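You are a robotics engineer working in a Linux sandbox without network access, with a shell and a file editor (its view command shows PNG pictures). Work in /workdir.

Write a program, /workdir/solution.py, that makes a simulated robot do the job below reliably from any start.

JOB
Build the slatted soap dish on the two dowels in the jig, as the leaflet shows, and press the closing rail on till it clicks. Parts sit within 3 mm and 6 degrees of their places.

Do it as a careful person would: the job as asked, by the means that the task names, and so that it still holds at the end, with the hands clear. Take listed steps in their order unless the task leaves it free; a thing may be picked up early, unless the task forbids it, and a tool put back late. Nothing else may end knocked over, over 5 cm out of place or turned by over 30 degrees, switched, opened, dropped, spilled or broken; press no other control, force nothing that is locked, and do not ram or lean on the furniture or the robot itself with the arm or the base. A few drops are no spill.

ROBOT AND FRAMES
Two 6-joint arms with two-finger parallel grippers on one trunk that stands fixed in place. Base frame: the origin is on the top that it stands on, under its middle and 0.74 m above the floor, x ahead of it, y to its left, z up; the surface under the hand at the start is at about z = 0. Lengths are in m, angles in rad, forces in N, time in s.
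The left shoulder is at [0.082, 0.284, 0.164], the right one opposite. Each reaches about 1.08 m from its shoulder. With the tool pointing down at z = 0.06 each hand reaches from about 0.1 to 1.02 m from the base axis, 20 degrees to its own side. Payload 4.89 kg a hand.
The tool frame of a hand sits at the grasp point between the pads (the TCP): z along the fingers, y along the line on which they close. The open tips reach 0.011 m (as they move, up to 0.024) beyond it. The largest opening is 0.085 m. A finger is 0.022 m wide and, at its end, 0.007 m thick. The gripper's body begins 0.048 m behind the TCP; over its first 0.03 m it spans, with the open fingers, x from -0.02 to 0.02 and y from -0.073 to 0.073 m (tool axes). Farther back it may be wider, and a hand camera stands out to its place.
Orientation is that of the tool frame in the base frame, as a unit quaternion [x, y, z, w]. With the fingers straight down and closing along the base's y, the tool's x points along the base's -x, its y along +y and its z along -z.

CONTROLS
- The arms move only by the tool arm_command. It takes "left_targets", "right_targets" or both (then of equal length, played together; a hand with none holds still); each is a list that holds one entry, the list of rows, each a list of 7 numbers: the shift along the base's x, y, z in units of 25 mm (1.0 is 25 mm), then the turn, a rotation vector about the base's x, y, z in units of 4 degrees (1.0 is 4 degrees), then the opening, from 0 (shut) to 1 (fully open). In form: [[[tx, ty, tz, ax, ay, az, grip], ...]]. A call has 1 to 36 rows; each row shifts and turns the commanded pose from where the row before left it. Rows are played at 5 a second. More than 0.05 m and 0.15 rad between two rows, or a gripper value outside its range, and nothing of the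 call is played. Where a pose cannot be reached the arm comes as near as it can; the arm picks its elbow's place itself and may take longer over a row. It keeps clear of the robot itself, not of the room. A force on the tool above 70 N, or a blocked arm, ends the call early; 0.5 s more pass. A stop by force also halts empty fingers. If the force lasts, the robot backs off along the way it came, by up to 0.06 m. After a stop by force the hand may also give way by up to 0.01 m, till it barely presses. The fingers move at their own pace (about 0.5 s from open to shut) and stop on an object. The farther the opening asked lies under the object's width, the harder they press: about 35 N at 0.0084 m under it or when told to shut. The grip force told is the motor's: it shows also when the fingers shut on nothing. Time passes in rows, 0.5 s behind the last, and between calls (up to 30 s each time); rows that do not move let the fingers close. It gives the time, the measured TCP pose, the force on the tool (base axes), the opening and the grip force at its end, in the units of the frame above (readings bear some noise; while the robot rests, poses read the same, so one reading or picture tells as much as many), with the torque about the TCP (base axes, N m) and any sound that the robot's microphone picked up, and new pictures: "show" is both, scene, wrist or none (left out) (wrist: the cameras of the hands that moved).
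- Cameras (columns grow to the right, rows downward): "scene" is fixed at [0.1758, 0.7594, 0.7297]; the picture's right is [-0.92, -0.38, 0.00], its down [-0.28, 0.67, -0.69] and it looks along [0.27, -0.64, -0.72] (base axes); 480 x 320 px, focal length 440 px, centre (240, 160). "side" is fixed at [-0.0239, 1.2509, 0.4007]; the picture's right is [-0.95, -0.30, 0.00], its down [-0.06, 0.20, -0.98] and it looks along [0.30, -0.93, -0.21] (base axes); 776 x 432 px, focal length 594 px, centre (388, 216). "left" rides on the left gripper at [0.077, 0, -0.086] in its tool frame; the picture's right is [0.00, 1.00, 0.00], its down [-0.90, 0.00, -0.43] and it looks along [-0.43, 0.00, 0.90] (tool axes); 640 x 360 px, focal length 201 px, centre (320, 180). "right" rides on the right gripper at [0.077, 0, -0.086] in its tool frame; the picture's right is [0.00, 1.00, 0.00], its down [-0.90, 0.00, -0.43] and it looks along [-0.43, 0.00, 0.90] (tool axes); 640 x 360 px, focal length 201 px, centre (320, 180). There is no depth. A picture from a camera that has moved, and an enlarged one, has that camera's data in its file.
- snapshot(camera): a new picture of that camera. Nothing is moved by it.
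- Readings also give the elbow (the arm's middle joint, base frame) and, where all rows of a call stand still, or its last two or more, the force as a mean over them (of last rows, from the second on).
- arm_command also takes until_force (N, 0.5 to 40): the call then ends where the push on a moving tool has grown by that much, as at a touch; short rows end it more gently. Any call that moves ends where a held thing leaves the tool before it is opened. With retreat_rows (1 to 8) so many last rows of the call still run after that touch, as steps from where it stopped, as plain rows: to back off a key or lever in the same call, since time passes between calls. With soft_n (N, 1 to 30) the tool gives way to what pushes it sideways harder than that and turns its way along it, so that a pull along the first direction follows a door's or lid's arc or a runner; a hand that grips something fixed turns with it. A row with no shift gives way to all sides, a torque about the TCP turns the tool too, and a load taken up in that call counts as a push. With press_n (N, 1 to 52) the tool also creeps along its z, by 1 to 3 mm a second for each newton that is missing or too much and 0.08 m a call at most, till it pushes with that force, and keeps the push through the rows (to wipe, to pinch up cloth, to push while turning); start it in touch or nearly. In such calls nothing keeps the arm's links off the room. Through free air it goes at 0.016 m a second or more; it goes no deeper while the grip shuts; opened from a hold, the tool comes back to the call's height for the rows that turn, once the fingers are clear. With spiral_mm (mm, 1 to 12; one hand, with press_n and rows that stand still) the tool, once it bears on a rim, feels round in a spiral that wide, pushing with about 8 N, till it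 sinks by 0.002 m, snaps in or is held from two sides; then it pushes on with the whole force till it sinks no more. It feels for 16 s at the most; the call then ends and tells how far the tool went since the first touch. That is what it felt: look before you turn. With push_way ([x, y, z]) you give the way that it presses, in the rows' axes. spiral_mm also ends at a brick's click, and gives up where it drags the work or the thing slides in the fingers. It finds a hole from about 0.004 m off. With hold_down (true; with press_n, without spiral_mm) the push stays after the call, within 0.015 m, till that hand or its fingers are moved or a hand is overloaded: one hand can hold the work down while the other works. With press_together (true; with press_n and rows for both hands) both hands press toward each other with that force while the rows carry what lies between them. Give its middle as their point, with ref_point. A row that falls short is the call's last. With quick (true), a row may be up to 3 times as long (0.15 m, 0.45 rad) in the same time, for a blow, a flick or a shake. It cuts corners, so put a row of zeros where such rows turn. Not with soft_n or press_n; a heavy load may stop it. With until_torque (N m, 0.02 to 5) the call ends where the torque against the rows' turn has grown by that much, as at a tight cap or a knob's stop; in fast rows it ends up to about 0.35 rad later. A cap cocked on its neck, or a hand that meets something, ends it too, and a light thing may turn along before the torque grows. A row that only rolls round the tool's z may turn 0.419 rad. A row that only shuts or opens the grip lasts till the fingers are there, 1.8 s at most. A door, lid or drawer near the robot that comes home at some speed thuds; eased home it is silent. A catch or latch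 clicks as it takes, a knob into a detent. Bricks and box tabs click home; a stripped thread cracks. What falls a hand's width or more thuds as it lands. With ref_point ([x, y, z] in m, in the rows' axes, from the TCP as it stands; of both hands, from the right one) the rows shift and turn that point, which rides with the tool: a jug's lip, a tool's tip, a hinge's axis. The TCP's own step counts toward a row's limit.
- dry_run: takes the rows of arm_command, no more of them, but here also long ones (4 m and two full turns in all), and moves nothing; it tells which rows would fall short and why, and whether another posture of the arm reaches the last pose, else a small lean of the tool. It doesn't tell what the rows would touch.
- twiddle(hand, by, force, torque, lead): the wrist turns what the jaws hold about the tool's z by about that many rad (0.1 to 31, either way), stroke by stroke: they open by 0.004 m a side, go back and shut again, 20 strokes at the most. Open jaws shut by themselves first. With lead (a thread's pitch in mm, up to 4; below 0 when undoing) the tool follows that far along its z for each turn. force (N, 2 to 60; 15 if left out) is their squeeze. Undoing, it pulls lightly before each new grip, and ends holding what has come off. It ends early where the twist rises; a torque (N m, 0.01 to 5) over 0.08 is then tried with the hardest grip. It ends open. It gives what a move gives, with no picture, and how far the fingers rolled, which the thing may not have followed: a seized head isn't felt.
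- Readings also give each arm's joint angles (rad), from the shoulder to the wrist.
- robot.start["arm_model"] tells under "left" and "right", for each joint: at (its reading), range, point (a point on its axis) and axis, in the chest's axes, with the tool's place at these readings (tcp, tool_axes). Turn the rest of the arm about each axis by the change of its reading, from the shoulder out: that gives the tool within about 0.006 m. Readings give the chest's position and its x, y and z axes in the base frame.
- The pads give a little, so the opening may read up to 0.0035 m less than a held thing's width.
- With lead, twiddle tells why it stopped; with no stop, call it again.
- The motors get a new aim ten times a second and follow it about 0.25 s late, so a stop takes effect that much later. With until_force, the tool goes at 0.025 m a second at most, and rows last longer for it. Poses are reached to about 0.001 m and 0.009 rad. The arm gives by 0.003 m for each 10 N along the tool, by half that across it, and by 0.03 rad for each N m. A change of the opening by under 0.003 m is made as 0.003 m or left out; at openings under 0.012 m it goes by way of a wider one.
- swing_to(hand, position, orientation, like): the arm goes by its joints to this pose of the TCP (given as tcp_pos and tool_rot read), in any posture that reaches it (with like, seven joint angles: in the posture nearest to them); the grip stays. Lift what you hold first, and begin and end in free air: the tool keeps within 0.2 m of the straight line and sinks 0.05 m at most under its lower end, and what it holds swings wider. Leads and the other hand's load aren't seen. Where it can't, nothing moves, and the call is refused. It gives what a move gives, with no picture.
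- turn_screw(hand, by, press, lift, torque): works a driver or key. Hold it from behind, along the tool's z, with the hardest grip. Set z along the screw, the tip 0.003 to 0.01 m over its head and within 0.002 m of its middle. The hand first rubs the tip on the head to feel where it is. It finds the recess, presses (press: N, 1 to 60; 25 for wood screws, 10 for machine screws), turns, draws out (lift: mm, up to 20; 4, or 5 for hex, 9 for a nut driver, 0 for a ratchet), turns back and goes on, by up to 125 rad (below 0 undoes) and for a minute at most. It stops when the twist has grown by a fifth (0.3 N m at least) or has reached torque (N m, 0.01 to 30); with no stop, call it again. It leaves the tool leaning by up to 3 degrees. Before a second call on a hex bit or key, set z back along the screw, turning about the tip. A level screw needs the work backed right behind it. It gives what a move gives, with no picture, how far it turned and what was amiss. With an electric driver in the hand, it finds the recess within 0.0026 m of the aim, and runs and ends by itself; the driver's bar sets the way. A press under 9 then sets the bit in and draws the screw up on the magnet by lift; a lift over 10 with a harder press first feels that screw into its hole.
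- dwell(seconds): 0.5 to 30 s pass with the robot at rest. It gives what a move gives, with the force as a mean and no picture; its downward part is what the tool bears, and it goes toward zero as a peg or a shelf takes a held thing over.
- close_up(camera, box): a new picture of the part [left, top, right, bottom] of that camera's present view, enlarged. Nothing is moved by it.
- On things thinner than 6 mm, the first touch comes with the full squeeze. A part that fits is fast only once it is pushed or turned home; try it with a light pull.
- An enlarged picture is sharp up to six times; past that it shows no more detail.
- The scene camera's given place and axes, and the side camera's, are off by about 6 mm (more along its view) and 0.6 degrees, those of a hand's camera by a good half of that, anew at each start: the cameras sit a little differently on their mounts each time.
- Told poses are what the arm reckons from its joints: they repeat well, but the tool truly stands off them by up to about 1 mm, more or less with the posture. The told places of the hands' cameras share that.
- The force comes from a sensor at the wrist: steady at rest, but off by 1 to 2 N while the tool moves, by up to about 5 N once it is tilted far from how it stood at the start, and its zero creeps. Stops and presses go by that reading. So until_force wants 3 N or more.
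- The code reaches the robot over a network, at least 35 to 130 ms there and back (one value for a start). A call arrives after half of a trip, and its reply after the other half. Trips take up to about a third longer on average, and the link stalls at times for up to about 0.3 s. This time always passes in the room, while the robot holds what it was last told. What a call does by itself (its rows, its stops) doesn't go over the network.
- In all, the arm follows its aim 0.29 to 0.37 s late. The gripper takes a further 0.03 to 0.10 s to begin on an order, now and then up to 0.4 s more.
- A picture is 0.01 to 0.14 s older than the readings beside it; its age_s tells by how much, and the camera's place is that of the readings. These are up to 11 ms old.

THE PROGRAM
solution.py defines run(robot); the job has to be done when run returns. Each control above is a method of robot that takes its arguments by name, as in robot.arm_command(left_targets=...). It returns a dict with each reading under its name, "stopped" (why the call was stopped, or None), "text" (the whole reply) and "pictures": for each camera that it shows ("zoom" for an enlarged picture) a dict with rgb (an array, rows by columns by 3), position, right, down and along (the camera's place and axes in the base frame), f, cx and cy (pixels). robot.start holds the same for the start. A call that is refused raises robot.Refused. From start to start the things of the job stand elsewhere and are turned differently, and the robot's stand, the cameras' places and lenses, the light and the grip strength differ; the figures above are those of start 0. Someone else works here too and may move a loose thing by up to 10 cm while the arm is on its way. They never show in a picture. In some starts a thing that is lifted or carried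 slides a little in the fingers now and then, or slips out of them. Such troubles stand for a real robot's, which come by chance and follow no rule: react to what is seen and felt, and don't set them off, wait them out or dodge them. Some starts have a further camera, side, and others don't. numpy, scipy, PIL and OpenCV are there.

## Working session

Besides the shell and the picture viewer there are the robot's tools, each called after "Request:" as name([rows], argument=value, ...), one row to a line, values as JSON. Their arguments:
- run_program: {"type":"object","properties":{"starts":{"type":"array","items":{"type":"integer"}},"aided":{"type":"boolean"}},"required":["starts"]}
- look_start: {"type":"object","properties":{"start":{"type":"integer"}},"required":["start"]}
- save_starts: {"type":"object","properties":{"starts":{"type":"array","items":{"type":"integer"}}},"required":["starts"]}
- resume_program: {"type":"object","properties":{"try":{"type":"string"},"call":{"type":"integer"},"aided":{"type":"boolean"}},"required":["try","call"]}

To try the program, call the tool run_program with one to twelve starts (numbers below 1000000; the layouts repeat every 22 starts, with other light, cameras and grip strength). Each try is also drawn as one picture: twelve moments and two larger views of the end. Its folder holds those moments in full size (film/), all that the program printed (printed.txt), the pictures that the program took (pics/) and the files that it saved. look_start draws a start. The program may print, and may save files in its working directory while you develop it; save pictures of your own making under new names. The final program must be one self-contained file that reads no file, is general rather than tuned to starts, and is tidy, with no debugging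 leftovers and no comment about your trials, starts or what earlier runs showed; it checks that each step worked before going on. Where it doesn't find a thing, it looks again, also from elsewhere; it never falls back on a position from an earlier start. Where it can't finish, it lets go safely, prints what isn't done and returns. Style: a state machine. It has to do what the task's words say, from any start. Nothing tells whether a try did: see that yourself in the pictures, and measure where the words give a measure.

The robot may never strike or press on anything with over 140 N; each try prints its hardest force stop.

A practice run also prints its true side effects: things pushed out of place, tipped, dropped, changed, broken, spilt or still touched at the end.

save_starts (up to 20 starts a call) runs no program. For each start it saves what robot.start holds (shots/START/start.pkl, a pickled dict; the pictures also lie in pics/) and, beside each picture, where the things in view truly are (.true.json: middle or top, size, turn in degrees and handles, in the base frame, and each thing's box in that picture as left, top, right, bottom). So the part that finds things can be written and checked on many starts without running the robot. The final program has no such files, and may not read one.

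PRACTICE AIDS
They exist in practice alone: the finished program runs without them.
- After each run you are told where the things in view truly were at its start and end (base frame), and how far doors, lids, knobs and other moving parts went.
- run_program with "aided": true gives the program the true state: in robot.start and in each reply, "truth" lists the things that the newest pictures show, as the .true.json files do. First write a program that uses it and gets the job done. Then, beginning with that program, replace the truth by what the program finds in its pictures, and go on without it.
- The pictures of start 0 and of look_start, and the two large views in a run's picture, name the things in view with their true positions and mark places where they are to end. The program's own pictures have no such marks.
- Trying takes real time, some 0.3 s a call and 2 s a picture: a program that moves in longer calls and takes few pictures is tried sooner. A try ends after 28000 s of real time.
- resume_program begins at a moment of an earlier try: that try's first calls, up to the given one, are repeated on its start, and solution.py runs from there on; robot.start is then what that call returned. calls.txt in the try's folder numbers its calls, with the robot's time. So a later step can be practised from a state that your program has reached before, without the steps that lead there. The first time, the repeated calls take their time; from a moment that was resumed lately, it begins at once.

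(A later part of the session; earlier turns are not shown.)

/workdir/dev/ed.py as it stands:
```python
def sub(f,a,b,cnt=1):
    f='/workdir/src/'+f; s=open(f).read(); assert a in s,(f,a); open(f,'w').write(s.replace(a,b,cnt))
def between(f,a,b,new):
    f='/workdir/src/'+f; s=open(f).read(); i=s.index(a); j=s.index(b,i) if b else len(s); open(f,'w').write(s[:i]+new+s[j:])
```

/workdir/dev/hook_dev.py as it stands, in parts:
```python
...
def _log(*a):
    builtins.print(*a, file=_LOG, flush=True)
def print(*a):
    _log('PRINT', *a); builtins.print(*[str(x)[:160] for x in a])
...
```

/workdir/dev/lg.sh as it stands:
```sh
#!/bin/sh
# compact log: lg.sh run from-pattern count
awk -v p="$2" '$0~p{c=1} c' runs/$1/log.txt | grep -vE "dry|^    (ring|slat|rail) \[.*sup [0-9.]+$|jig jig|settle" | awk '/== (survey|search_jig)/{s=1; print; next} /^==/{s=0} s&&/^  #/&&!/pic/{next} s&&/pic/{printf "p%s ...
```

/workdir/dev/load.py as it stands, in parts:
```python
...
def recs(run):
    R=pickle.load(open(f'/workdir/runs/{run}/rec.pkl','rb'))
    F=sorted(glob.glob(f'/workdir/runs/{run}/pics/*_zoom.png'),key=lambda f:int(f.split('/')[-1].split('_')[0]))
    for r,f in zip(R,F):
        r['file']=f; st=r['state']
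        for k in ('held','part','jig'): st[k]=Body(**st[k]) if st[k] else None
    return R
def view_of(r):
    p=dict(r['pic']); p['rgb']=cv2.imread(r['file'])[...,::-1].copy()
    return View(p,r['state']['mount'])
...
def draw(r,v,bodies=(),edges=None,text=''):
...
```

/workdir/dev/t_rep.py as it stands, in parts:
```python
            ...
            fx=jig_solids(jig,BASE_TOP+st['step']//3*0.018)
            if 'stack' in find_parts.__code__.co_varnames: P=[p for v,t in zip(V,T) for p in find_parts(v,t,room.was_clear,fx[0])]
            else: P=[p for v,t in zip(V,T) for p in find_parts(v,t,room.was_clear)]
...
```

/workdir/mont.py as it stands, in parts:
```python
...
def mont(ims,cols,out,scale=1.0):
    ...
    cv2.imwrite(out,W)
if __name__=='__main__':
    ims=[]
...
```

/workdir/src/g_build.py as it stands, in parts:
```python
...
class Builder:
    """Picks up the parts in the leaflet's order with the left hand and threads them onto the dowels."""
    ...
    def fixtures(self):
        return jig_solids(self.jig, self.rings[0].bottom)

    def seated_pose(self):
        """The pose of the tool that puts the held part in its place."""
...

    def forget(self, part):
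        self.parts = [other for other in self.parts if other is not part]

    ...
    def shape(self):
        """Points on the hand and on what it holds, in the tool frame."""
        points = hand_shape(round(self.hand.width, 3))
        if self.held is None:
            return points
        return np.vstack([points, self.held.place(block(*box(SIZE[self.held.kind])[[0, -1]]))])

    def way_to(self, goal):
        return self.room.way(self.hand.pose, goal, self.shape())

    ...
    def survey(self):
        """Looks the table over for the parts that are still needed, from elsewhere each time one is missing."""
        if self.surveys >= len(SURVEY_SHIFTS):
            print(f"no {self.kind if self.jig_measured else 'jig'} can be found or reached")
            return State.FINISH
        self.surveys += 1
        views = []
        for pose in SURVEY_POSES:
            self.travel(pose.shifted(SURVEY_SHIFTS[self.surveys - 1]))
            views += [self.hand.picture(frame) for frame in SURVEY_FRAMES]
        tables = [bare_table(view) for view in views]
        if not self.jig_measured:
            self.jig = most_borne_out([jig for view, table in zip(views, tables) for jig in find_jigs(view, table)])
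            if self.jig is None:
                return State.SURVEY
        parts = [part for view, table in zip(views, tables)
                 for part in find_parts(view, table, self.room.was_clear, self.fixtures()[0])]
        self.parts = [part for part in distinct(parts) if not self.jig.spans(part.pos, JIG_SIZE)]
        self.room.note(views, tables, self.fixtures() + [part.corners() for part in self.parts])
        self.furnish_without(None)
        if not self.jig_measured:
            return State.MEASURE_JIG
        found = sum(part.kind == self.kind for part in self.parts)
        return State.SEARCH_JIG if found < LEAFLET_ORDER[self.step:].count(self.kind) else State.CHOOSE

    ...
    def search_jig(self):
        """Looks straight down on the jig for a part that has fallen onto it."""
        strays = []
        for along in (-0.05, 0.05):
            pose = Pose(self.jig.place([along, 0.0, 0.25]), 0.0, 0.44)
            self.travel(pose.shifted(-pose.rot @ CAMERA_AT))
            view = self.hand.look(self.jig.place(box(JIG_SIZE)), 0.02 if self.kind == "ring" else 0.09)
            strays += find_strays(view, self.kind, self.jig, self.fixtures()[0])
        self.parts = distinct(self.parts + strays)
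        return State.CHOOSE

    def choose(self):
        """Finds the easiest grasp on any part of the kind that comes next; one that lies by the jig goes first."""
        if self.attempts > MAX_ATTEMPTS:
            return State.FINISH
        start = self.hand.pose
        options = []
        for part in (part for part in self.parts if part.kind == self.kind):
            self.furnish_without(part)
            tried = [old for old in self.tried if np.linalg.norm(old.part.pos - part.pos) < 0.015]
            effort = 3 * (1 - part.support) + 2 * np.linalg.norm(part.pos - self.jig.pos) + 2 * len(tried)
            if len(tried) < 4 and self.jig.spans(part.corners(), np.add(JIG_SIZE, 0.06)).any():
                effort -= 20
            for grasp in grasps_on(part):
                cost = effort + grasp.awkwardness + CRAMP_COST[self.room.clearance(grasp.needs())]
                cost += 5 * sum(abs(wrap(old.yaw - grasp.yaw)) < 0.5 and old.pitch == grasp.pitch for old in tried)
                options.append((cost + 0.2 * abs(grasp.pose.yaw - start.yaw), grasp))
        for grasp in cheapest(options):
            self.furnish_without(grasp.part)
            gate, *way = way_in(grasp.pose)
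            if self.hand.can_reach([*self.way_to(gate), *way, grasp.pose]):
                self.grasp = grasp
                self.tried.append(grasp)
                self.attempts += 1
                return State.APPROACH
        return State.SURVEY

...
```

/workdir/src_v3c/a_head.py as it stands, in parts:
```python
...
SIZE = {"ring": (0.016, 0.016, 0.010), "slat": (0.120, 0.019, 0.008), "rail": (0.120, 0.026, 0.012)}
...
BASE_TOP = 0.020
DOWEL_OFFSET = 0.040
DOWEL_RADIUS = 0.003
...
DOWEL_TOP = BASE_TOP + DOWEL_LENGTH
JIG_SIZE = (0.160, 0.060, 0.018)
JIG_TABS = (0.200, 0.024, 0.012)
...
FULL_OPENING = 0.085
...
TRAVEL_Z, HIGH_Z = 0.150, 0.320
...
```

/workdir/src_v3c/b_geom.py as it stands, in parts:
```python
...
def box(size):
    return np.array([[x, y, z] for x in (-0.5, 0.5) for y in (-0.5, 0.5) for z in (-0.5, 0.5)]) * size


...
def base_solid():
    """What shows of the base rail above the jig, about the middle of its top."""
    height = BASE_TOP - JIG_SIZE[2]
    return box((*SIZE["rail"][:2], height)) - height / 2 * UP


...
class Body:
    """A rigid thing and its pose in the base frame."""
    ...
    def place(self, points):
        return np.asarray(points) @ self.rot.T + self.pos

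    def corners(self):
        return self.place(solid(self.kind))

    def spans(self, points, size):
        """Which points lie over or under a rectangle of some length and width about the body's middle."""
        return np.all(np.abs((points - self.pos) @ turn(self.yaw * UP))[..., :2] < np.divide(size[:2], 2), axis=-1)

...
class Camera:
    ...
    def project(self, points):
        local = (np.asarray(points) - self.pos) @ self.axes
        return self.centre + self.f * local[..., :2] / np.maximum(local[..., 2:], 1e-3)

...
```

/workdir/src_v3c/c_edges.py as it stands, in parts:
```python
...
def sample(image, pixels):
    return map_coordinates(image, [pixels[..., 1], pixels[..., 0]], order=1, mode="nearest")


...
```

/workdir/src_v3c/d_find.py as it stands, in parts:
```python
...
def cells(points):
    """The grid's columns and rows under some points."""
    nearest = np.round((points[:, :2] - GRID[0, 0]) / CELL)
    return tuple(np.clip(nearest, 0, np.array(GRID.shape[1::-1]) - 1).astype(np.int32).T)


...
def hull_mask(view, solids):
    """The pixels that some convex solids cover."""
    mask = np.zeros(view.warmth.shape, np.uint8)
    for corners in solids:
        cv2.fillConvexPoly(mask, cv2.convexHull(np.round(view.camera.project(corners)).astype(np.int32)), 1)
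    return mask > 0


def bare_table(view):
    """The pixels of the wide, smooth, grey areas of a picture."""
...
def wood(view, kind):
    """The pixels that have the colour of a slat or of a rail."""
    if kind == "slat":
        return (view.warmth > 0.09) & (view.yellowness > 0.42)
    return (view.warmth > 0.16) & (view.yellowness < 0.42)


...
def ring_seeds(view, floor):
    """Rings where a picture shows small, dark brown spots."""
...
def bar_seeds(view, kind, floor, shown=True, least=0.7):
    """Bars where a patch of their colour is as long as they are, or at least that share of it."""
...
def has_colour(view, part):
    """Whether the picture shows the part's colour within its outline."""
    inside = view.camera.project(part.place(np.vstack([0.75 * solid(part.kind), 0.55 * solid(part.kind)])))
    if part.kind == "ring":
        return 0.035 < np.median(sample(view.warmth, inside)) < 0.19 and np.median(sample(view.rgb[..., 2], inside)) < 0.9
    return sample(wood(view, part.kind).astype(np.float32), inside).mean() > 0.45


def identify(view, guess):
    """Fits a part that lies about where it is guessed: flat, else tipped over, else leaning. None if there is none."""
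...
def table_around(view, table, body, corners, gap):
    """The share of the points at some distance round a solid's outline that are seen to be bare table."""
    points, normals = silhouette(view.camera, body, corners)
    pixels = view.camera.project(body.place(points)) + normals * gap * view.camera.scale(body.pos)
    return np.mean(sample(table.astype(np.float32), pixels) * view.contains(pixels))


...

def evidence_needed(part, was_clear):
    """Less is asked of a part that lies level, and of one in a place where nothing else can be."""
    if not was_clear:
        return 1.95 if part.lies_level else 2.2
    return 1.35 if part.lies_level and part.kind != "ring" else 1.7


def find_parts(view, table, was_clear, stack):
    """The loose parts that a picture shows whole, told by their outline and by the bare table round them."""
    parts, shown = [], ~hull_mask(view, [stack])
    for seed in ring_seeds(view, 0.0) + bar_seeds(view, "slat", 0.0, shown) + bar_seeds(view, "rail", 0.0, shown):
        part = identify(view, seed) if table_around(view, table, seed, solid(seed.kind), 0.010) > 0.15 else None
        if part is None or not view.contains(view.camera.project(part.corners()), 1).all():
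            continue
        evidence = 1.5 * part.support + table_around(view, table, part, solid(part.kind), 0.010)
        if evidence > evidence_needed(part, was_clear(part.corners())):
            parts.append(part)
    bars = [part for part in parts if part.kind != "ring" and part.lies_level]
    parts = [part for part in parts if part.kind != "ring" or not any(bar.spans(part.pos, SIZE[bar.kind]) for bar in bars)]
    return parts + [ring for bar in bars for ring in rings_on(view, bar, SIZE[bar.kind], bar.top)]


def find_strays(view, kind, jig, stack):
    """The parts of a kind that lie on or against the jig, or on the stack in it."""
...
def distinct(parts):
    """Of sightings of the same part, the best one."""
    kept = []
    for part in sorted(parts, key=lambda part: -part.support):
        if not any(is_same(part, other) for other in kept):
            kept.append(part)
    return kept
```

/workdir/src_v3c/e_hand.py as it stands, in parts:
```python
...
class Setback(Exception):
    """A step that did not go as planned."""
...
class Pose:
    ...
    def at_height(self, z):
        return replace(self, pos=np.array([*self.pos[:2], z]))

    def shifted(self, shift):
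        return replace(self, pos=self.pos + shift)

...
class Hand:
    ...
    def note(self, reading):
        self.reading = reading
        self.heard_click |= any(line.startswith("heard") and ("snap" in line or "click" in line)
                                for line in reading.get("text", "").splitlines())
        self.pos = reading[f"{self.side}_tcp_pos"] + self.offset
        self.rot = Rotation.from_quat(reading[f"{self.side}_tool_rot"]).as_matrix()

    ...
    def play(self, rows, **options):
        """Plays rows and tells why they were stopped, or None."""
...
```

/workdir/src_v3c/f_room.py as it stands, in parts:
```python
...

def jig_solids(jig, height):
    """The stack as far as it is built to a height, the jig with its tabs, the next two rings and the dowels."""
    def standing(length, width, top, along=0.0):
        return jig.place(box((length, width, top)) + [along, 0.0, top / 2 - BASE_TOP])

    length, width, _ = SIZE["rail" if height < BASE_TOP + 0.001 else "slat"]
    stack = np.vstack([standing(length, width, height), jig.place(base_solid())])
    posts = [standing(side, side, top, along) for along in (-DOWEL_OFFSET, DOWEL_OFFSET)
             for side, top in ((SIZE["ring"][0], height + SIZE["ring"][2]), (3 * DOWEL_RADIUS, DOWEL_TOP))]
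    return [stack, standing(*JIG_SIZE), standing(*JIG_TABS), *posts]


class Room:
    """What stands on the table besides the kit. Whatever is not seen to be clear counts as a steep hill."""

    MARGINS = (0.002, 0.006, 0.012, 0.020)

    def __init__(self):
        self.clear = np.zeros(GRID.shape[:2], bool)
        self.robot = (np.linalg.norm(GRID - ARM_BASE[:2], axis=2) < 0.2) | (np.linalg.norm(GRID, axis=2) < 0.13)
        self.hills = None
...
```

```bash
cat /tmp/bash_jobs.1000/f96e637433ce/stdout /tmp/bash_jobs.1000/f96e637433ce/stderr
```

```text
208 230
('022_start127', 79) need [6, 3, 1] got [6, 2, 1] + ['slat[386, 108, 4] s0.95'] - []
('022_start127', 106) need [4, 2, 1] got [4, 1, 0] + ['slat[408, 105, 4] s0.85'] - []
('022_start127', 122) need [4, 2, 1] got [4, 2, 0] + ['slat[408, 100, 4] s0.83', 'slat[386, 127, 4] s0.56'] - []
('022_start127', 130) need [4, 2, 1] got [5, 0, 0] + ['ring[323, 206, 5] s0.91'] - []
('022_start127', 138) need [4, 2, 1] got [5, 2, 0] + ['slat[407, 104, 4] s0.81', 'ring[419, -538, 5] s0.79', 'slat[387, 129, 4] s0.58'] - []
('019_start12', 30) need [8, 4, 1] got [7, 4, 1] + ['slat[138, 107, 4] s0.82'] - []
('019_start12', 47) need [8, 4, 1] got [7, 4, 1] + ['slat[139, 107, 4] s0.82'] - []
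('019_start12', 70) need [6, 3, 1] got [5, 3, 1] + ['slat[138, 108, 4] s0.81'] - []
('019_start12', 79) need [6, 3, 1] got [5, 3, 1] + ['slat[139, 108, 4] s0.81'] - []
('019_start12', 88) need [6, 3, 1] got [7, 3, 1] + ['ring[76, 299, 16]~ s0.79'] - []
('019_start12', 154) need [4, 2, 1] got [4, 2, 1] + [] - ['slat[-129, -289, 4] s0.82']
('019_start8', 106) need [6, 3, 1] got [6, 2, 1] + ['slat[300, 390, 4] s0.85'] - []
('019_start8', 233) need [0, 0, 1] got [1, 0, 0] + ['ring[323, 370, 5] s0.81'] - []
('019_start8', 241) need [0, 0, 1] got [1, 0, 0] + ['ring[416, -436, 5] s0.75'] - []
('018_start12', 67) need [6, 3, 1] got [6, 3, 1] + ['slat[227, 97, 4] s0.85'] - []
('018_start12', 79) need [6, 3, 1] got [6, 3, 1] + ['slat[248, 109, 4] s0.93'] - []
('018_start8', 157) need [2, 1, 1] got [3, 1, 1] + ['ring[331, 318, 5] s0.73'] - []
('018_start8', 176) need [2, 1, 1] got [4, 1, 1] + ['ring[411, -401, 5] s0.75'] - []
('016_start8', 104) need [6, 3, 1] got [4, 2, 1] + ['slat[284, 215, 4] s0.73'] - []
('016_start8', 120) need [6, 3, 1] got [4, 2, 1] + ['slat[284, 212, 4] s0.70'] - []
('016_start8', 128) need [6, 3, 1] got [5, 2, 1] + ['ring[415, -431, 5] s0.75'] - ['ring[290, 206, 16]~ s0.62']
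('019_start3', 14) need [10, 4, 1] got [10, 4, 1] + [] - ['ring[363, -446, 8]~ s0.89']
('019_start3', 107) need [7, 3, 1] got [7, 3, 1] + [] - ['ring[363, -445, 8]~ s0.96']
('019_start3', 137) need [6, 2, 1] got [6, 2, 1] + ['ring[193, 143, 13]~ s0.62'] - []
('019_start3', 200) need [4, 2, 1] got [4, 2, 1] + ['slat[219, 176, 4] s0.82'] - []
('019_start3', 210) need [4, 2, 1] got [4, 1, 1] + ['ring[231, 211, 8]~ s0.96', 'ring[194, 141, 16]~ s0.88', 'slat[193, 186, 4] s0.68'] - []
('019_start3', 248) need [4, 1, 1] got [3, 1, 1] + [] - ['ring[195, 142, 16]~ s0.71']
('019_start3', 280) need [3, 1, 1] got [5, 1, 1] + ['ring[365, -476, 5] s0.71'] - ['ring[363, -441, 8]~ s0.67']
('019_start3', 287) need [3, 1, 1] got [3, 2, 1] + ['slat[212, 187, 46]~ s0.93'] - ['ring[362, -444, 8]~ s0.79']
('019_start7', 50) need [8, 4, 1] got [8, 3, 1] + ['slat[297, 130, 4] s0.74'] - []
('019_start7', 70) need [7, 3, 1] got [7, 3, 1] + ['ring[297, 106, 13]~ s1.00', 'slat[296, 131, 4] s0.72'] - []
('019_start7', 89) need [6, 2, 1] got [6, 2, 1] + ['ring[297, 106, 13]~ s1.00', 'slat[296, 130, 4] s0.74'] - []
('019_start7', 108) need [4, 2, 1] got [4, 2, 1] + ['ring[297, 106, 13]~ s1.00', 'slat[296, 130, 4] s0.72'] - []
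('019_start7', 119) need [4, 2, 1] got [3, 2, 1] + ['slat[296, 130, 4] s0.72'] - []
('019_start7', 137) need [3, 1, 1] got [1, 1, 1] + ['slat[296, 131, 4] s0.70'] - []
('019_start7', 155) need [3, 1, 1] got [1, 1, 1] + ['slat[295, 126, 4] s0.71'] - []
('018_start3', 129) need [4, 2, 1] got [3, 1, 1] + ['slat[328, 180, 95]~ s0.87'] - []
('018_start3', 139) need [4, 2, 1] got [3, 1, 1] + ['slat[328, 154, 92]~ s0.87'] - []
('018_start7', 171) need [2, 1, 1] got [3, 1, 1] + ['ring[322, 227, 5] s0.84'] - []
('018_start7', 179) need [2, 1, 1] got [3, 1, 1] + ['ring[413, -498, 5] s0.75'] - []
('016_start3', 138) need [4, 1, 1] got [5, 1, 1] + ['ring[313, 236, 16]~ s0.67'] - []
('016_start3', 167) need [2, 1, 1] got [3, 1, 1] + ['ring[269, 260, 5] s0.88'] - []
('016_start3', 179) need [2, 1, 1] got [4, 1, 1] + [] - ['ring[364, -441, 8]~ s0.67']
normal surveys with exact counts 22
```

```bash
cd /workdir && python3 - <<'E'
exec(open('/workdir/dev/ed.py').read())
between('d_find.py','def evidence_needed(','        part = identify(view, seed) if table_around','''def evidence_needed(part, was_clear):
    """Less is asked of a bar that lies level, and of a part in a place where nothing else can be."""
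    if part.kind != "ring" and part.lies_level:
        return 1.35 if was_clear else 1.95
    return 1.7 if was_clear else 2.2


def find_parts(view, table, was_clear, built):
    """The loose parts that a picture shows whole, told by their outline and by the bare table round them."""
    shown = ~hull_mask(view, built)
    seeds = [seed for seed in ring_seeds(view, 0.0) if sample(shown, view.camera.project([seed.pos]))[0]]
    parts = []
    for seed in seeds + bar_seeds(view, "slat", 0.0, shown) + bar_seeds(view, "rail", 0.0, shown):
''')
sub('c_edges.py','''    return map_coordinates(image, [pixels[..., 1], pixels[..., 0]], order=1, mode="nearest")''','''    return map_coordinates(np.asarray(image, np.float32), [pixels[..., 1], pixels[..., 0]], order=1, mode="nearest")''')
sub('d_find.py','sample(wood(view, part.kind).astype(np.float32), inside)','sample(wood(view, part.kind), inside)')
sub('d_find.py','sample(table.astype(np.float32), pixels)','sample(table, pixels)')
between('f_room.py','def jig_solids(','class Room:','''def jig_solids(jig, height):
    """The jig's body and tabs, the stack as far as it is built to a height, the next two rings and the dowels."""
    def standing(length, width, top, along=0.0):
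        return jig.place(box((length, width, top)) + [along, 0.0, top / 2 - BASE_TOP])

    length, width, _ = SIZE["rail" if height < BASE_TOP + 0.001 else "slat"]
    stack = np.vstack([standing(length, width, height), jig.place(base_solid())])
    posts = [standing(side, side, top, along) for along in (-DOWEL_OFFSET, DOWEL_OFFSET)
             for side, top in ((SIZE["ring"][0], height + SIZE["ring"][2]), (3 * DOWEL_RADIUS, DOWEL_TOP))]
    return [standing(*JIG_SIZE), standing(*JIG_TABS), stack, *posts]


''')
sub('g_build.py','self.room.was_clear, self.fixtures()[0])]','self.room.was_clear, self.fixtures()[2:])]')
sub('g_build.py','find_strays(view, self.kind, self.jig, self.fixtures()[0])','find_strays(view, self.kind, self.jig, self.fixtures()[2])')
E
sed -i "s/if 'stack' in find_parts.__code__.co_varnames: P=\[p for v,t in zip(V,T) for p in find_parts(v,t,room.was_clear,fx\[0\])\]/if 'built' in find_parts.__code__.co_varnames: P=[p for v,t in zip(V,T) for p in find_parts(v,t,room.was_clear,fx[2:])]/" dev/t_rep.py; sed -i 's/h)\[0\]))/h)[2]))/' dev/t_str.py
python3 - <<'E'
exec(open('dev/load.py').read())
N={}
for f in ('/tmp/new_a.pkl','/tmp/new_b.pkl'): N.update(pickle.load(open(f,'rb')))
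ims=[]
for run,i in (('019_start7',50),('019_start7',89),('016_start8',104),('019_start3',200),('018_start12',67),('019_start12',88)):
    R=recs(run); r=R[i+3]; v=view_of(r); ims.append(draw(r,v,[Body(**p) for p in N[run,i][1]],text='%s:%d'%(run,i)))
mont(ims,2,'/tmp/m.png',1.0)
E
```

```text
(no output)
```

View /tmp/m.png

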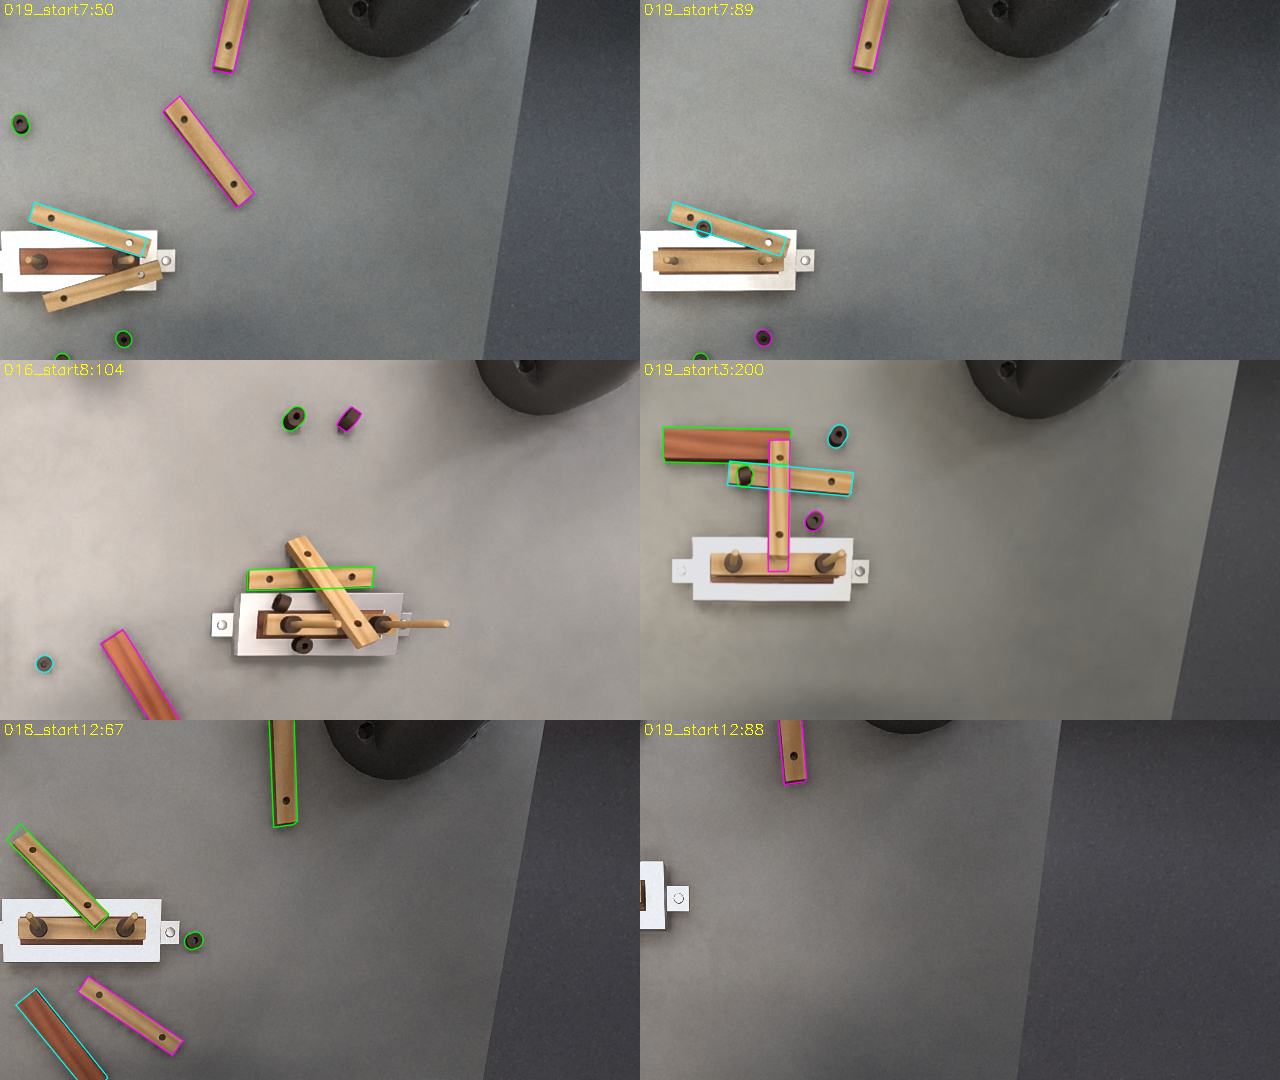

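```bash
cd /workdir && python3 - <<'E'
exec(open('/workdir/dev/ed.py').read())
sub('g_build.py','''    def forget(self, part):''','''    def is_by_jig(self, part):
        return self.jig.spans(part.corners(), np.add(JIG_SIZE, 0.06)).any()

    def forget(self, part):''')
sub('g_build.py','found = sum(part.kind == self.kind for part in self.parts)','found = sum(part.kind == self.kind and not self.is_by_jig(part) for part in self.parts)')
sub('g_build.py','if len(tried) < 4 and self.jig.spans(part.corners(), np.add(JIG_SIZE, 0.06)).any():','if len(tried) < 4 and self.is_by_jig(part):')
E
cat > dev/hook_path.py <<'E'

# dev only: staged drops anywhere on the way to the jig
_aim = Builder.aim
def _aim2(self):
    if not hasattr(self, 'drops'): self.drops = set(); self.rng = np.random.default_rng(int(abs(self.robot.start['left_tcp_pos'][1]) * 1e4) + PATH_SEED)
    if self.step not in self.drops:
        self.drops.add(self.step)
        if self.rng.uniform() < PATH_P[self.kind]:
            hand = self.hand
            pose = self.seated_pose().at_height(TRAVEL_Z)
            pose = pose.shifted([0.012 if self.kind == 'ring' else 0.05 * np.sign(hand.pos[0] - pose.pos[0]), 0, 0])
            rows = hand.rows(self.way_to(pose), 0.04); k = int(self.rng.integers(len(rows)))
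            rows = [r if i < k else r[:6] + [self.grasp.opening / FULL_OPENING] for i, r in enumerate(rows)][:k + 3]
            hand.opening = self.grasp.opening
            hand.play(rows)
            _log('CHAOS drop', self.kind, (hand.pos - self.jig.pos) * 1e3); self.held = None
            raise Setback('staged drop')
    return _aim(self)
Builder.aim = _aim2
PATH_SEED = 1; PATH_P = dict(ring=.25, slat=.6, rail=1.0)
E
./mk.sh dev path
```

```text
1535 solution.py
```

Request:
run_program(starts=[127,115,2,5])

```text
start 127: the program ran to its end; ended at 1031 s after 733 calls; force stops 0; side effects: none; picture: runs/023_start127/film.png
truly, at the start (base frame, m): spacer ring middle [0.254, 0.173, 0.005], turned -81.0 degrees; spacer ring middle [0.272, -0.067, 0.005], turned 154.0 degrees; dish slat middle [0.213, 0.29, 0.004], turned -178.0 degrees; spacer ring middle [0.258, 0.209, 0.005], turned -150.0 degrees; spacer ring middle [0.257, -0.027, 0.005], turned 172.0 degrees; dish slat middle [0.21, 0.396, 0.004], turned 114.0 degrees; spacer ring middle [0.393, 0.21, 0.005], turned 156.0 degrees; spacer ring middle [0.491, 0.078, 0.005], turned 107.0 degrees; dish slat middle [0.348, 0.42, 0.004], turned -74.0 degrees; spacer ring middle [0.454, 0.077, 0.005], turned -127.0 degrees; spacer ring middle [0.479, 0.032, 0.005], turned -76.0 degrees; dish slat middle [0.462, 0.359, 0.004], turned -120.0 degrees; spacer ring middle [0.467, -0.131, 0.005], turned 112.0 degrees; spacer ring middle [0.349, 0.277, 0.005], turned 88.0 degrees; closing rail middle [0.406, 0.098, 0.006], turned 86.0 degrees; display soap middle [0.638, 0.445, 0.037], turned -81.0 degrees
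truly, at the end (base frame, m): spacer ring middle [0.329, 0.08, 0.096], turned -80.0 degrees; spacer ring middle [0.329, 0.08, 0.043], turned 157.0 degrees; dish slat middle [0.329, 0.119, 0.069], turned -90.0 degrees; spacer ring middle [0.329, 0.16, 0.096], turned -61.0 degrees; spacer ring middle [0.329, 0.159, 0.043], turned -112.0 degrees; dish slat middle [0.328, 0.12, 0.087], turned 90.0 degrees; spacer ring middle [0.328, 0.159, 0.025], turned 166.0 degrees; spacer ring middle [0.329, 0.08, 0.078], turned 121.0 degrees; dish slat middle [0.329, 0.119, 0.052], turned -90.0 degrees; spacer ring middle [0.329, 0.08, 0.061], turned -126.0 degrees; spacer ring middle [0.329, 0.16, 0.078], turned -47.0 degrees; dish slat middle [0.329, 0.119, 0.034], turned 90.0 degrees; spacer ring middle [0.328, 0.159, 0.061], turned -142.0 degrees; spacer ring middle [0.328, 0.08, 0.025], turned 88.0 degrees; closing rail middle [0.409, 0.051, 0.006], turned 88.0 degrees; dowelled rail middle [0.328, 0.12, 0.059], turned -90.0 degrees
aim, part 9: staged drop
not done: rail not fixed on the dowels

start 115: the program ran to its end; ended at 760 s after 482 calls; force stops 1, the hardest at 70 N; side effects: sd leaflet is still touched; picture: runs/023_start115/film.png
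truly, at the start (base frame, m): spacer ring middle [0.311, -0.118, 0.005], turned -57.0 degrees; spacer ring middle [0.442, -0.178, 0.005], turned 53.0 degrees; dish slat middle [0.167, 0.271, 0.004], turned 124.0 degrees; spacer ring middle [0.298, 0.186, 0.005], turned -136.0 degrees; spacer ring middle [0.144, -0.081, 0.005], turned 86.0 degrees; dish slat middle [0.002, 0.169, 0.004], turned -64.0 degrees; spacer ring middle [0.102, 0.058, 0.005], turned -33.0 degrees; spacer ring middle [0.177, -0.163, 0.005], turned -53.0 degrees; dish slat middle [0.253, 0.297, 0.004], turned 83.0 degrees; spacer ring middle [0.363, 0.25, 0.005], turned -148.0 degrees; spacer ring middle [0.274, -0.106, 0.005], turned -108.0 degrees; dish slat middle [0.351, 0.386, 0.004], turned -1.0 degrees; spacer ring middle [0.389, -0.103, 0.005], turned 131.0 degrees; spacer ring middle [0.051, -0.135, 0.005], turned -134.0 degrees; closing rail middle [0.325, -0.013, 0.006], turned -80.0 degrees; leaflet middle [0.521, 0.063, 0.133], turned -88.0 degrees
truly, at the end (base frame, m): spacer ring middle [0.228, 0.11, 0.061], turned 24.0 degrees; spacer ring middle [0.447, -0.185, 0.005], turned 93.0 degrees; dish slat middle [0.229, 0.07, 0.087], turned 90.0 degrees; spacer ring middle [0.229, 0.03, 0.025], turned -137.0 degrees; spacer ring middle [0.229, 0.11, 0.043], turned 176.0 degrees; dish slat middle [0.229, 0.07, 0.034], turned -90.0 degrees; spacer ring middle [0.228, 0.11, 0.025], turned -30.0 degrees; spacer ring middle [0.229, 0.11, 0.078], turned 37.0 degrees; dish slat middle [0.229, 0.07, 0.069], turned 90.0 degrees; spacer ring middle [0.228, 0.03, 0.061], turned -159.0 degrees; spacer ring middle [0.229, 0.03, 0.043], turned 41.0 degrees; dish slat middle [0.229,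 0.07, 0.052], turned -90.0 degrees; spacer ring middle [0.228, 0.03, 0.078], turned 131.0 degrees; spacer ring middle [0.228, 0.11, 0.096], turned -127.0 degrees; closing rail middle [0.325, -0.013, 0.006], turned -80.0 degrees; leaflet middle [0.527, 0.036, 0.133], turned -90.0 degrees
aim, part 5: staged drop
the ring is not on the dowels
aim, part 6: staged drop
aim, part 9: staged drop
pick_up, part 14: the fingers did not close on the ring
pick_up, part 14: the fingers did not close on the ring
pick_up, part 14: the fingers did not close on the ring
approach, part 14: stopped in row 14 (left hand): the force on the tool passed its limit at 70 N (the readings are from after the stop); the commanded pose is n
no ring can be found or reached
not done: ring, rail not fixed on the dowels

start 2: the program ran to its end; ended at 729 s after 462 calls; force stops 0; side effects: none; picture: runs/023_start2/film.png
truly, at the start (base frame, m): spacer ring middle [0.282, -0.082, 0.005], turned 91.0 degrees; spacer ring middle [0.339, -0.158, 0.005], turned -179.0 degrees; dish slat middle [0.076, 0.229, 0.004], turned 118.0 degrees; spacer ring middle [0.445, -0.145, 0.005], turned 9.0 degrees; spacer ring middle [0.25, -0.027, 0.005], turned -162.0 degrees; dish slat middle [0.256, 0.293, 0.004], turned 172.0 degrees; spacer ring middle [0.429, 0.148, 0.005], turned -150.0 degrees; spacer ring middle [0.464, 0.096, 0.005], turned -106.0 degrees; dish slat middle [0.229, 0.112, 0.004], turned -141.0 degrees; spacer ring middle [0.123, 0.02, 0.005], turned 81.0 degrees; spacer ring middle [0.137, -0.025, 0.005], turned 52.0 degrees; dish slat middle [0.375, 0.404, 0.004], turned -36.0 degrees; spacer ring middle [0.495, -0.125, 0.005], turned -62.0 degrees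; spacer ring middle [0.325, -0.036, 0.005], turned 59.0 degrees; closing rail middle [0.373, 0.263, 0.006], turned -80.0 degrees; leaflet middle [0.627, 0.076, 0.133], turned -91.0 degrees
truly, at the end (base frame, m): spacer ring middle [0.328, 0.159, 0.061], turned -179.0 degrees; spacer ring middle [0.328, 0.16, 0.096], turned -90.0 degrees; dish slat middle [0.328, 0.12, 0.087], turned 90.0 degrees; spacer ring middle [0.329, 0.079, 0.061], turned 23.0 degrees; spacer ring middle [0.328, 0.079, 0.043], turned -159.0 degrees; dish slat middle [0.329, 0.119, 0.069], turned 90.0 degrees; spacer ring middle [0.328, 0.16, 0.043], turned -67.0 degrees; spacer ring middle [0.329, 0.159, 0.025], turned -107.0 degrees; dish slat middle [0.328, 0.119, 0.034], turned -90.0 degrees; spacer ring middle [0.328, 0.159, 0.078], turned 170.0 degrees; spacer ring middle [0.328, 0.08, 0.078], turned 52.0 degrees; dish slat middle [0.328, 0.119, 0.052], turned -90.0 degrees; spacer ring middle [0.328, 0.079, 0.096], turned -78.0 degrees; spacer ring middle [0.329, 0.08, 0.025], turned 97.0 degrees; closing rail middle [0.328, 0.12, 0.109], turned -90.0 degrees; dowelled rail middle [0.328, 0.12, 0.059], turned -90.0 degrees
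aim, part 3: staged drop
aim, part 6: staged drop
aim, part 8: staged drop
aim, part 15: staged drop
the soap dish is built

start 5: the program ran to its end; ended at 1188 s after 764 calls; force stops 0; side effects: none; picture: runs/023_start5/film.png
truly, at the start (base frame, m): spacer ring middle [0.311, -0.118, 0.005], turned -57.0 degrees; spacer ring middle [0.442, -0.178, 0.005], turned 53.0 degrees; dish slat middle [0.167, 0.271, 0.004], turned 124.0 degrees; spacer ring middle [0.298, 0.186, 0.005], turned -136.0 degrees; spacer ring middle [0.144, -0.081, 0.005], turned 86.0 degrees; dish slat middle [0.002, 0.169, 0.004], turned -64.0 degrees; spacer ring middle [0.102, 0.058, 0.005], turned -33.0 degrees; spacer ring middle [0.177, -0.163, 0.005], turned -53.0 degrees; dish slat middle [0.253, 0.297, 0.004], turned 83.0 degrees; spacer ring middle [0.363, 0.25, 0.005], turned -148.0 degrees; spacer ring middle [0.274, -0.106, 0.005], turned -108.0 degrees; dish slat middle [0.351, 0.386, 0.004], turned -1.0 degrees; spacer ring middle [0.389, -0.103, 0.005], turned 131.0 degrees; spacer ring middle [0.051, -0.135, 0.005], turned -134.0 degrees; closing rail middle [0.325, -0.013, 0.006], turned -80.0 degrees; leaflet middle [0.521, 0.063, 0.133], turned -88.0 degrees
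truly, at the end (base frame, m): spacer ring middle [0.228, 0.03, 0.078], turned -57.0 degrees; spacer ring middle [0.228, 0.03, 0.096], turned -58.0 degrees; dish slat middle [0.229, 0.07, 0.087], turned 90.0 degrees; spacer ring middle [0.228, 0.029, 0.025], turned -137.0 degrees; spacer ring middle [0.229, 0.11, 0.043], turned -43.0 degrees; dish slat middle [0.228, 0.069, 0.034], turned -90.0 degrees; spacer ring middle [0.229, 0.11, 0.078], turned 34.0 degrees; dish slat middle [0.229, 0.07, 0.069], turned -90.0 degrees; spacer ring middle [0.228, 0.109, 0.061], turned -150.0 degrees; spacer ring middle [0.229, 0.03, 0.043], turned -94.0 degrees; dish slat middle [0.229, 0.07, 0.052], turned -90.0 degrees; spacer ring middle [0.228, 0.029, 0.061], turned 130.0 degrees; spacer ring middle [0.229, 0.11, 0.096], turned -43.0 degrees; closing rail middle [0.228, 0.07, 0.109], turned -90.0 degrees; dowelled rail middle [0.228, 0.07, 0.059], turned -90.0 degrees; leaflet middle [0.521, 0.063, 0.133], turned -88.0 degrees
aim, part 1: staged drop
the ring is not on the dowels
aim, part 4: staged drop
aim, part 6: staged drop
pick_up, part 7: the fingers did not close on the ring
aim, part 9: staged drop
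aim, part 12: staged drop
pick_up, part 14: the fingers did not close on the ring
pick_up, part 14: the fingers did not close on the ring
pick_up, part 14: the fingers did not close on the ring
aim, part 15: staged drop
the soap dish is built
```

```bash
cd /workdir; dev/lg.sh 023_start115 "== choose step 13" 90 | grep -vE "^ #[0-9]+ t[0-9.]+ l n=2 \[" | cut -c1-140
```

```text
== choose step 13 att 0
 Grasp ring [ 442.97 -179.33 5. ] yaw 3.2 tilt 0.0 sup 0.96 yaw -120 pitch 0.50 off 0.007
== approach step 13 att 1
 #387 t620.9 l n=18 [ 420.1 -216.2 159.7] F [0.3, 0.8, 0.3] w 0.0289 
 #389 pic 104
 Grasp ring [ 441.98 -178.09 5. ] yaw 3.5 tilt 0.0 sup 1.00 yaw -120 pitch 0.50 off 0.007
== pick_up step 13 att 1
 #391 t624.9 l n=4 {'until_force': 6} [ 432.7 -194.3 28.1] F [-0.5, 0.3, 0.8] w 0.0289 
PRINT pick_up, part 14: the fingers did not close on the ring
== recover step 13 att 2
 #396 t631.6 l n=4 [ 420. -214.9 159.5] F [0.2, 0.1, 0.4] w 0.0289 
== survey step 13 att 2
p105 p106 p107 p108 p109 p110 == choose step 13 att 2
 Grasp ring [ 443.46 -174.48 5. ] yaw 1.7 tilt 0.0 sup 1.00 yaw -120 pitch 0.75 off 0.007
== approach step 13 att 3
 #408 t650.1 l n=18 [ 413.2 -223.5 159.6] F [0.6, 0.8, 0.1] w 0.0289 
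 #410 pic 111
 Grasp ring [ 442.63 -173.63 5. ] yaw 3.0 tilt 0.0 sup 1.00 yaw -120 pitch 0.75 off 0.007
== pick_up step 13 att 3
 #412 t654.4 l n=5 {'until_force': 6} [ 430.6 -193.6 26.9] F [0.4, 0.9, 1.4] w 0.0289 
PRINT pick_up, part 14: the fingers did not close on the ring
== recover step 13 att 4
 #417 t660.9 l n=4 [ 413. -223.6 159.9] F [0.8, 1.1, 0.6] w 0.0289 
== survey step 13 att 4
p112 p113 p114 p115 p116 p117 == choose step 13 att 4
 Grasp ring [ 448.87 -168.74 5. ] yaw 0.9 tilt 0.0 sup 1.00 yaw -135 pitch 0.30 off 0.007
== approach step 13 att 5
 #428 t681.2 l n=21 [ 427.8 -188. 158.5] F [0.0, -0.2, 1.3] w 0.0289 
 #430 pic 118
 Grasp ring [ 447.65 -168.3 5. ] yaw 0.8 tilt 0.0 sup 1.00 yaw -135 pitch 0.30 off 0.007
== choose step 13 att 5
 Grasp ring [ 447.65 -168.3 5. ] yaw 0.8 tilt 0.0 sup 1.00 yaw -120 pitch 0.50 off 0.007
== approach step 13 att 6
 #433 t685.9 l n=3 [ 426.3 -205.3 159.9] F [0.3, 1.2, -0.3] w 0.0289 
 #435 pic 119
 Grasp ring [ 447.86 -168.39 5. ] yaw 0.1 tilt 0.0 sup 1.00 yaw -120 pitch 0.50 off 0.007
== pick_up step 13 att 6
 #437 t690.0 l n=4 {'until_force': 6} [ 437.9 -184.7 28.4] F [0.3, -0.2, 1.1] w 0.0289 
PRINT pick_up, part 14: the fingers did not close on the ring
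== recover step 13 att 7
 #442 t696.4 l n=4 [ 426. -205.2 159.9] F [0.3, 0.7, -0.3] w 0.0289 
== survey step 13 att 7
p120 p121 p122 p123 p124 p125 == search_jig step 13 att 7
p126 p127 rail [326.19 -14.18 6. ] yaw 100.4 tilt 0.0 sup 0.92 bottom 0.0
== choose step 13 att 7
 Grasp ring [ 447.86 -168.39 5. ] yaw 0.1 tilt 0.0 sup 1.00 yaw -120 pitch 0.50 off 0.007
== survey step 13 att 7
p128 p129 p130 p131 p132 p133 == search_jig step 13 att 7
p134 p135 rail [326.34 -14.54 6. ] yaw 100.3 tilt 0.0 sup 0.89 bottom 0.0
== choose step 13 att 7
 Grasp ring [ 447.86 -168.39 5. ] yaw 0.1 tilt 0.0 sup 1.00 yaw -120 pitch 0.50 off 0.007
== survey step 13 att 7
p136 p137 p138 p139 p140 p141 == choose step 13 att 7
 Grasp ring [ 599.5 -162.74 8. ] yaw 29.2 tilt 90.0 sup 0.62 yaw 120 pitch 0.00 off 0.000
== approach step 13 att 8
 #479 t755.6 l n=20 [572.9 -33.6 275.8] F [0.9, 1.5, 5.3] w 0.0265 stopped in row 14 (left hand): the force on the tool passed its limi
 Grasp ring [ 599.5 -162.74 8. ] yaw 29.2 tilt 90.0 sup 0.62 yaw 120 pitch 0.00 off 0.000
PRINT approach, part 14: stopped in row 14 (left hand): the force on the tool passed its limit at 70 N (the readings are from after the
== recover step 13 att 9
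== survey step 13 att 9
PRINT no ring can be found or reached
== finish step 13 att 9
PRINT not done: ring, rail not fixed on the dowels
 #482 t759.8 l n=1 [572.8 -34.1 277.4] F [1.1, -2.8, 7.3] w 0.034 
END t 759.8 step 13 pressed False real 1260
```

```bash
cd /workdir && dev/lg.sh 023_start127 "== choose step 14" 45 | cut -c1-140; grep -A1 "== choose step 14" runs/023_start127/log.txt | grep -E "Grasp|Drag" | cut -c1-120 | sed -n '1p;2p;3p;10p;20p'
```

```text
== choose step 14 att 0
 Grasp rail [409.28 98.28 6. ] yaw 86.1 tilt 0.0 sup 1.00 yaw -94 pitch 0.50 off 0.040
== approach step 14 att 1
 #408 t629.8 l n=16 [402.2 22.7 161.4] F [-0.4, -0.3, -1.2] w 0.0395 
 #409 t630.9 l n=2 [403.2 23.7 104.2] F [0.2, -0.1, 0.6] w 0.0395 
 #410 pic 94
 Grasp rail [407. 98.23 6. ] yaw 86.2 tilt 0.0 sup 0.90 yaw -94 pitch 0.50 off 0.040
== pick_up step 14 att 1
 #411 t632.2 l n=2 [403.2 47.4 51.7] F [-0.2, -0.6, -0.4] w 0.0395 
 #412 t633.9 l n=5 {'until_force': 6} [402.9 47.5 30.4] F [0.3, -1.1, -0.3] w 0.0395 
 #413 t635.2 l n=2 [402.9 47.4 30.6] F [0.6, -1.2, 0.2] w 0.026 
 #414 t636.7 l n=4 [400.6 22.9 161.8] F [-0.2, -0.3, -0.8] w 0.026 
== set_down step 14 att 1
 #416 t638.5 l n=1 [406.3 19.4 162. ] F [0.3, -0.3, -1.1] w 0.026 
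 #417 t639.9 l n=3 [405.8 18.9 55.6] F [0.5, 0.1, -0.2] w 0.026 
 #418 t642.4 l n=9 {'until_force': 4} [405.7 18.9 30.6] F [0.9, -1.2, -0.2] w 0.026 
 #419 t643.7 l n=2 [405.7 18.9 30.6] F [0.9, -1.0, -0.1] w 0.0392 
 #420 t645.2 l n=4 [405.1 19.9 161.2] F [0.1, -1.1, -1.0] w 0.0392 
== choose step 14 att 1
 Grasp rail [410.22 69.74 6. ] yaw 86.3 tilt 0.0 sup 1.00 yaw -94 pitch 0.00 off 0.055
== approach step 14 att 2
 #422 t646.9 l n=4 [406.4 14.9 152.3] F [0.0, -1.0, 0.4] w 0.0392 
 #423 pic 95
 Grasp rail [409.81 68.74 6. ] yaw 86.2 tilt 0.0 sup 0.92 yaw -94 pitch 0.00 off 0.055
== pick_up step 14 att 2
 #424 t648.3 l n=3 [405.8 14.8 49.6] F [-0.1, -0.4, 0.7] w 0.0392 
 #425 t650.0 l n=5 {'until_force': 6} [405.3 14.9 27.4] F [0.5, -0.1, 0.8] w 0.0392 
 #426 t651.4 l n=2 [405.3 14.9 27.5] F [0.7, 0.0, 1.0] w 0.026 
 #427 t652.9 l n=4 [405.3 15.1 151.5] F [0.2, 0.3, -0.5] w 0.026 
== set_down step 14 att 2
 #429 t655.3 l n=1 [404.8 -4. 161.9] F [0.1, 0.3, 0.1] w 0.026 
 #430 t656.6 l n=3 [405.3 -3.9 52.9] F [0.1, -1.0, 0.1] w 0.026 
 #431 t659.1 l n=9 {'until_force': 4} [405.3 -4.1 28. ] F [0.6, 0.3, 0.7] w 0.026 
 #432 t660.4 l n=2 [405.3 -4.1 27.9] F [0.3, 0.2, 0.9] w 0.0392 
 #433 t662.0 l n=4 [405.1 -3.8 161.8] F [0.0, -0.2, 0.4] w 0.0392 
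== choose step 14 att 2
 Grasp rail [410.26 49.8 6. ] yaw 85.5 tilt 0.0 sup 1.00 yaw -94 pitch 0.00 off 0.040
== approach step 14 att 3
 #435 t663.1 l n=1 [407.1 10.8 151.6] F [0.3, -1.1, 0.2] w 0.0392 
 #436 pic 96
 Grasp rail [410.38 50.28 6. ] yaw 85.6 tilt 0.0 sup 0.92 yaw -94 pitch 0.00 off 0.040
== pick_up step 14 att 3
 #437 t664.5 l n=3 [406.7 11.7 49.8] F [0.3, 0.2, 0.3] w 0.0392 
 #438 t666.3 l n=5 {'until_force': 6} [407. 10.9 28.3] F [-0.1, 0.1, 0.7] w 0.0392 
 #439 t667.6 l n=2 [407. 10.8 28.2] F [-0.3, 0.1, 0.6] w 0.026 
    Grasp rail [409.28  98.28   6.  ] yaw 86.1 tilt 0.0 sup 1.00 yaw -94 pitch 0.50 off 0.040
    Grasp rail [410.22  69.74   6.  ] yaw 86.3 tilt 0.0 sup 1.00 yaw -94 pitch 0.00 off 0.055
    Grasp rail [410.26  49.8    6.  ] yaw 85.5 tilt 0.0 sup 1.00 yaw -94 pitch 0.00 off 0.040
    Grasp rail [409.31  50.     6.  ] yaw 86.8 tilt 0.0 sup 1.00 yaw -93 pitch 0.00 off 0.040
    Grasp rail [410.06  49.95   6.  ] yaw 86.5 tilt 0.0 sup 1.00 yaw -93 pitch 0.00 off 0.040
```

```bash
cd /workdir && cat > dev/t_map.py <<'E'
exec(open('dev/load.py').read())
def replay(run, upto=99):
    R=recs(run); room=Room(); i=0; out=[]
    while i<len(R) and len(out)<upto:
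        st=R[i]['state']
        if st['name']=='survey' and st['jig'] is not None and st['mount'].any():
            V=[view_of(r) for r in R[i:i+6]]; T=[bare_table(v) for v in V]; jig=st['jig']
            fx=jig_solids(jig,BASE_TOP+st['step']//3*0.018)
            P=[p for v,t in zip(V,T) for p in find_parts(v,t,room.was_clear,fx[2:])]
            P=[p for p in distinct(P) if not jig.spans(p.pos,JIG_SIZE)]
            room.note(V,T,fx+[p.corners() for p in P]); out.append((i,room.hills.copy(),P,jig,room.clear.copy())); i+=6
        else: i+=1
    return R,out
def pic(h,P=(),text=''):
    im=cv2.applyColorMap(np.clip(h/0.28*255,0,255).astype(np.uint8),cv2.COLORMAP_JET); im[h<0]=255
    for p in P: cv2.fillConvexPoly(im,cv2.convexHull(np.column_stack(cells(p.corners()))),(0,0,0))
    im=np.ascontiguousarray(im[::-1]); cv2.putText(im,text,(3,24),0,.8,(255,255,255),2); return im
if __name__=='__main__' and len(sys.argv)>1:
    R,out=replay(sys.argv[1]); pickle.dump([(i,h,[p.__dict__ for p in P],c) for i,h,P,j,c in out],open('/tmp/maps.pkl','wb'))
    ims=[pic(h,P,str(i)) for i,h,P,j,c in [out[0]]+out[-3:]]
    mont(ims,4,'/tmp/m.png',.56)
    i,h,P,j,c=out[-1]; print([(p.kind,np.round(p.pos*1e3),p.support) for p in P])
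    mont([draw(r,view_of(r),P) for r in (R[i+4],R[i-8+5])],2,'/tmp/m2.png',1)
    a=cv2.imread('/tmp/m.png'); b=cv2.imread('/tmp/m2.png'); w=max(a.shape[1],b.shape[1])
    cv2.imwrite('/tmp/m.png',np.vstack([np.pad(x,((0,0),(0,w-x.shape[1]),(0,0))) for x in (a,b)]))
E
python3 dev/t_map.py 023_start115; cat mont.py
```

```text
[('rail', array([326., -14.,   6.]), 1.0), ('rail', array([452., -79.,  13.]), 0.9074074074074074), ('ring', array([ 599., -163.,    8.]), 0.625)]
import sys,cv2,numpy as np
def mont(ims,cols,out,scale=1.0):
    h=max(i.shape[0] for i in ims);w=max(i.shape[1] for i in ims)
    rows=(len(ims)+cols-1)//cols
    W=np.zeros((h*rows,w*cols,3),np.uint8)
    for k,i in enumerate(ims):
        if i.ndim==2: i=np.dstack([i]*3)
        W[(k//cols)*h:(k//cols)*h+i.shape[0],(k%cols)*w:(k%cols)*w+i.shape[1]]=i
    if scale!=1: W=cv2.resize(W,None,fx=scale,fy=scale,interpolation=cv2.INTER_AREA)
    cv2.imwrite(out,W)
if __name__=='__main__':
    ims=[]
    for f in sys.argv[4:]:
        i=cv2.imread(f); cv2.putText(i,f.split('/')[-1][:-4],(3,14),0,.5,(0,255,255)); ims.append(i)
    mont(ims,int(sys.argv[2]),sys.argv[1],float(sys.argv[3]))
```

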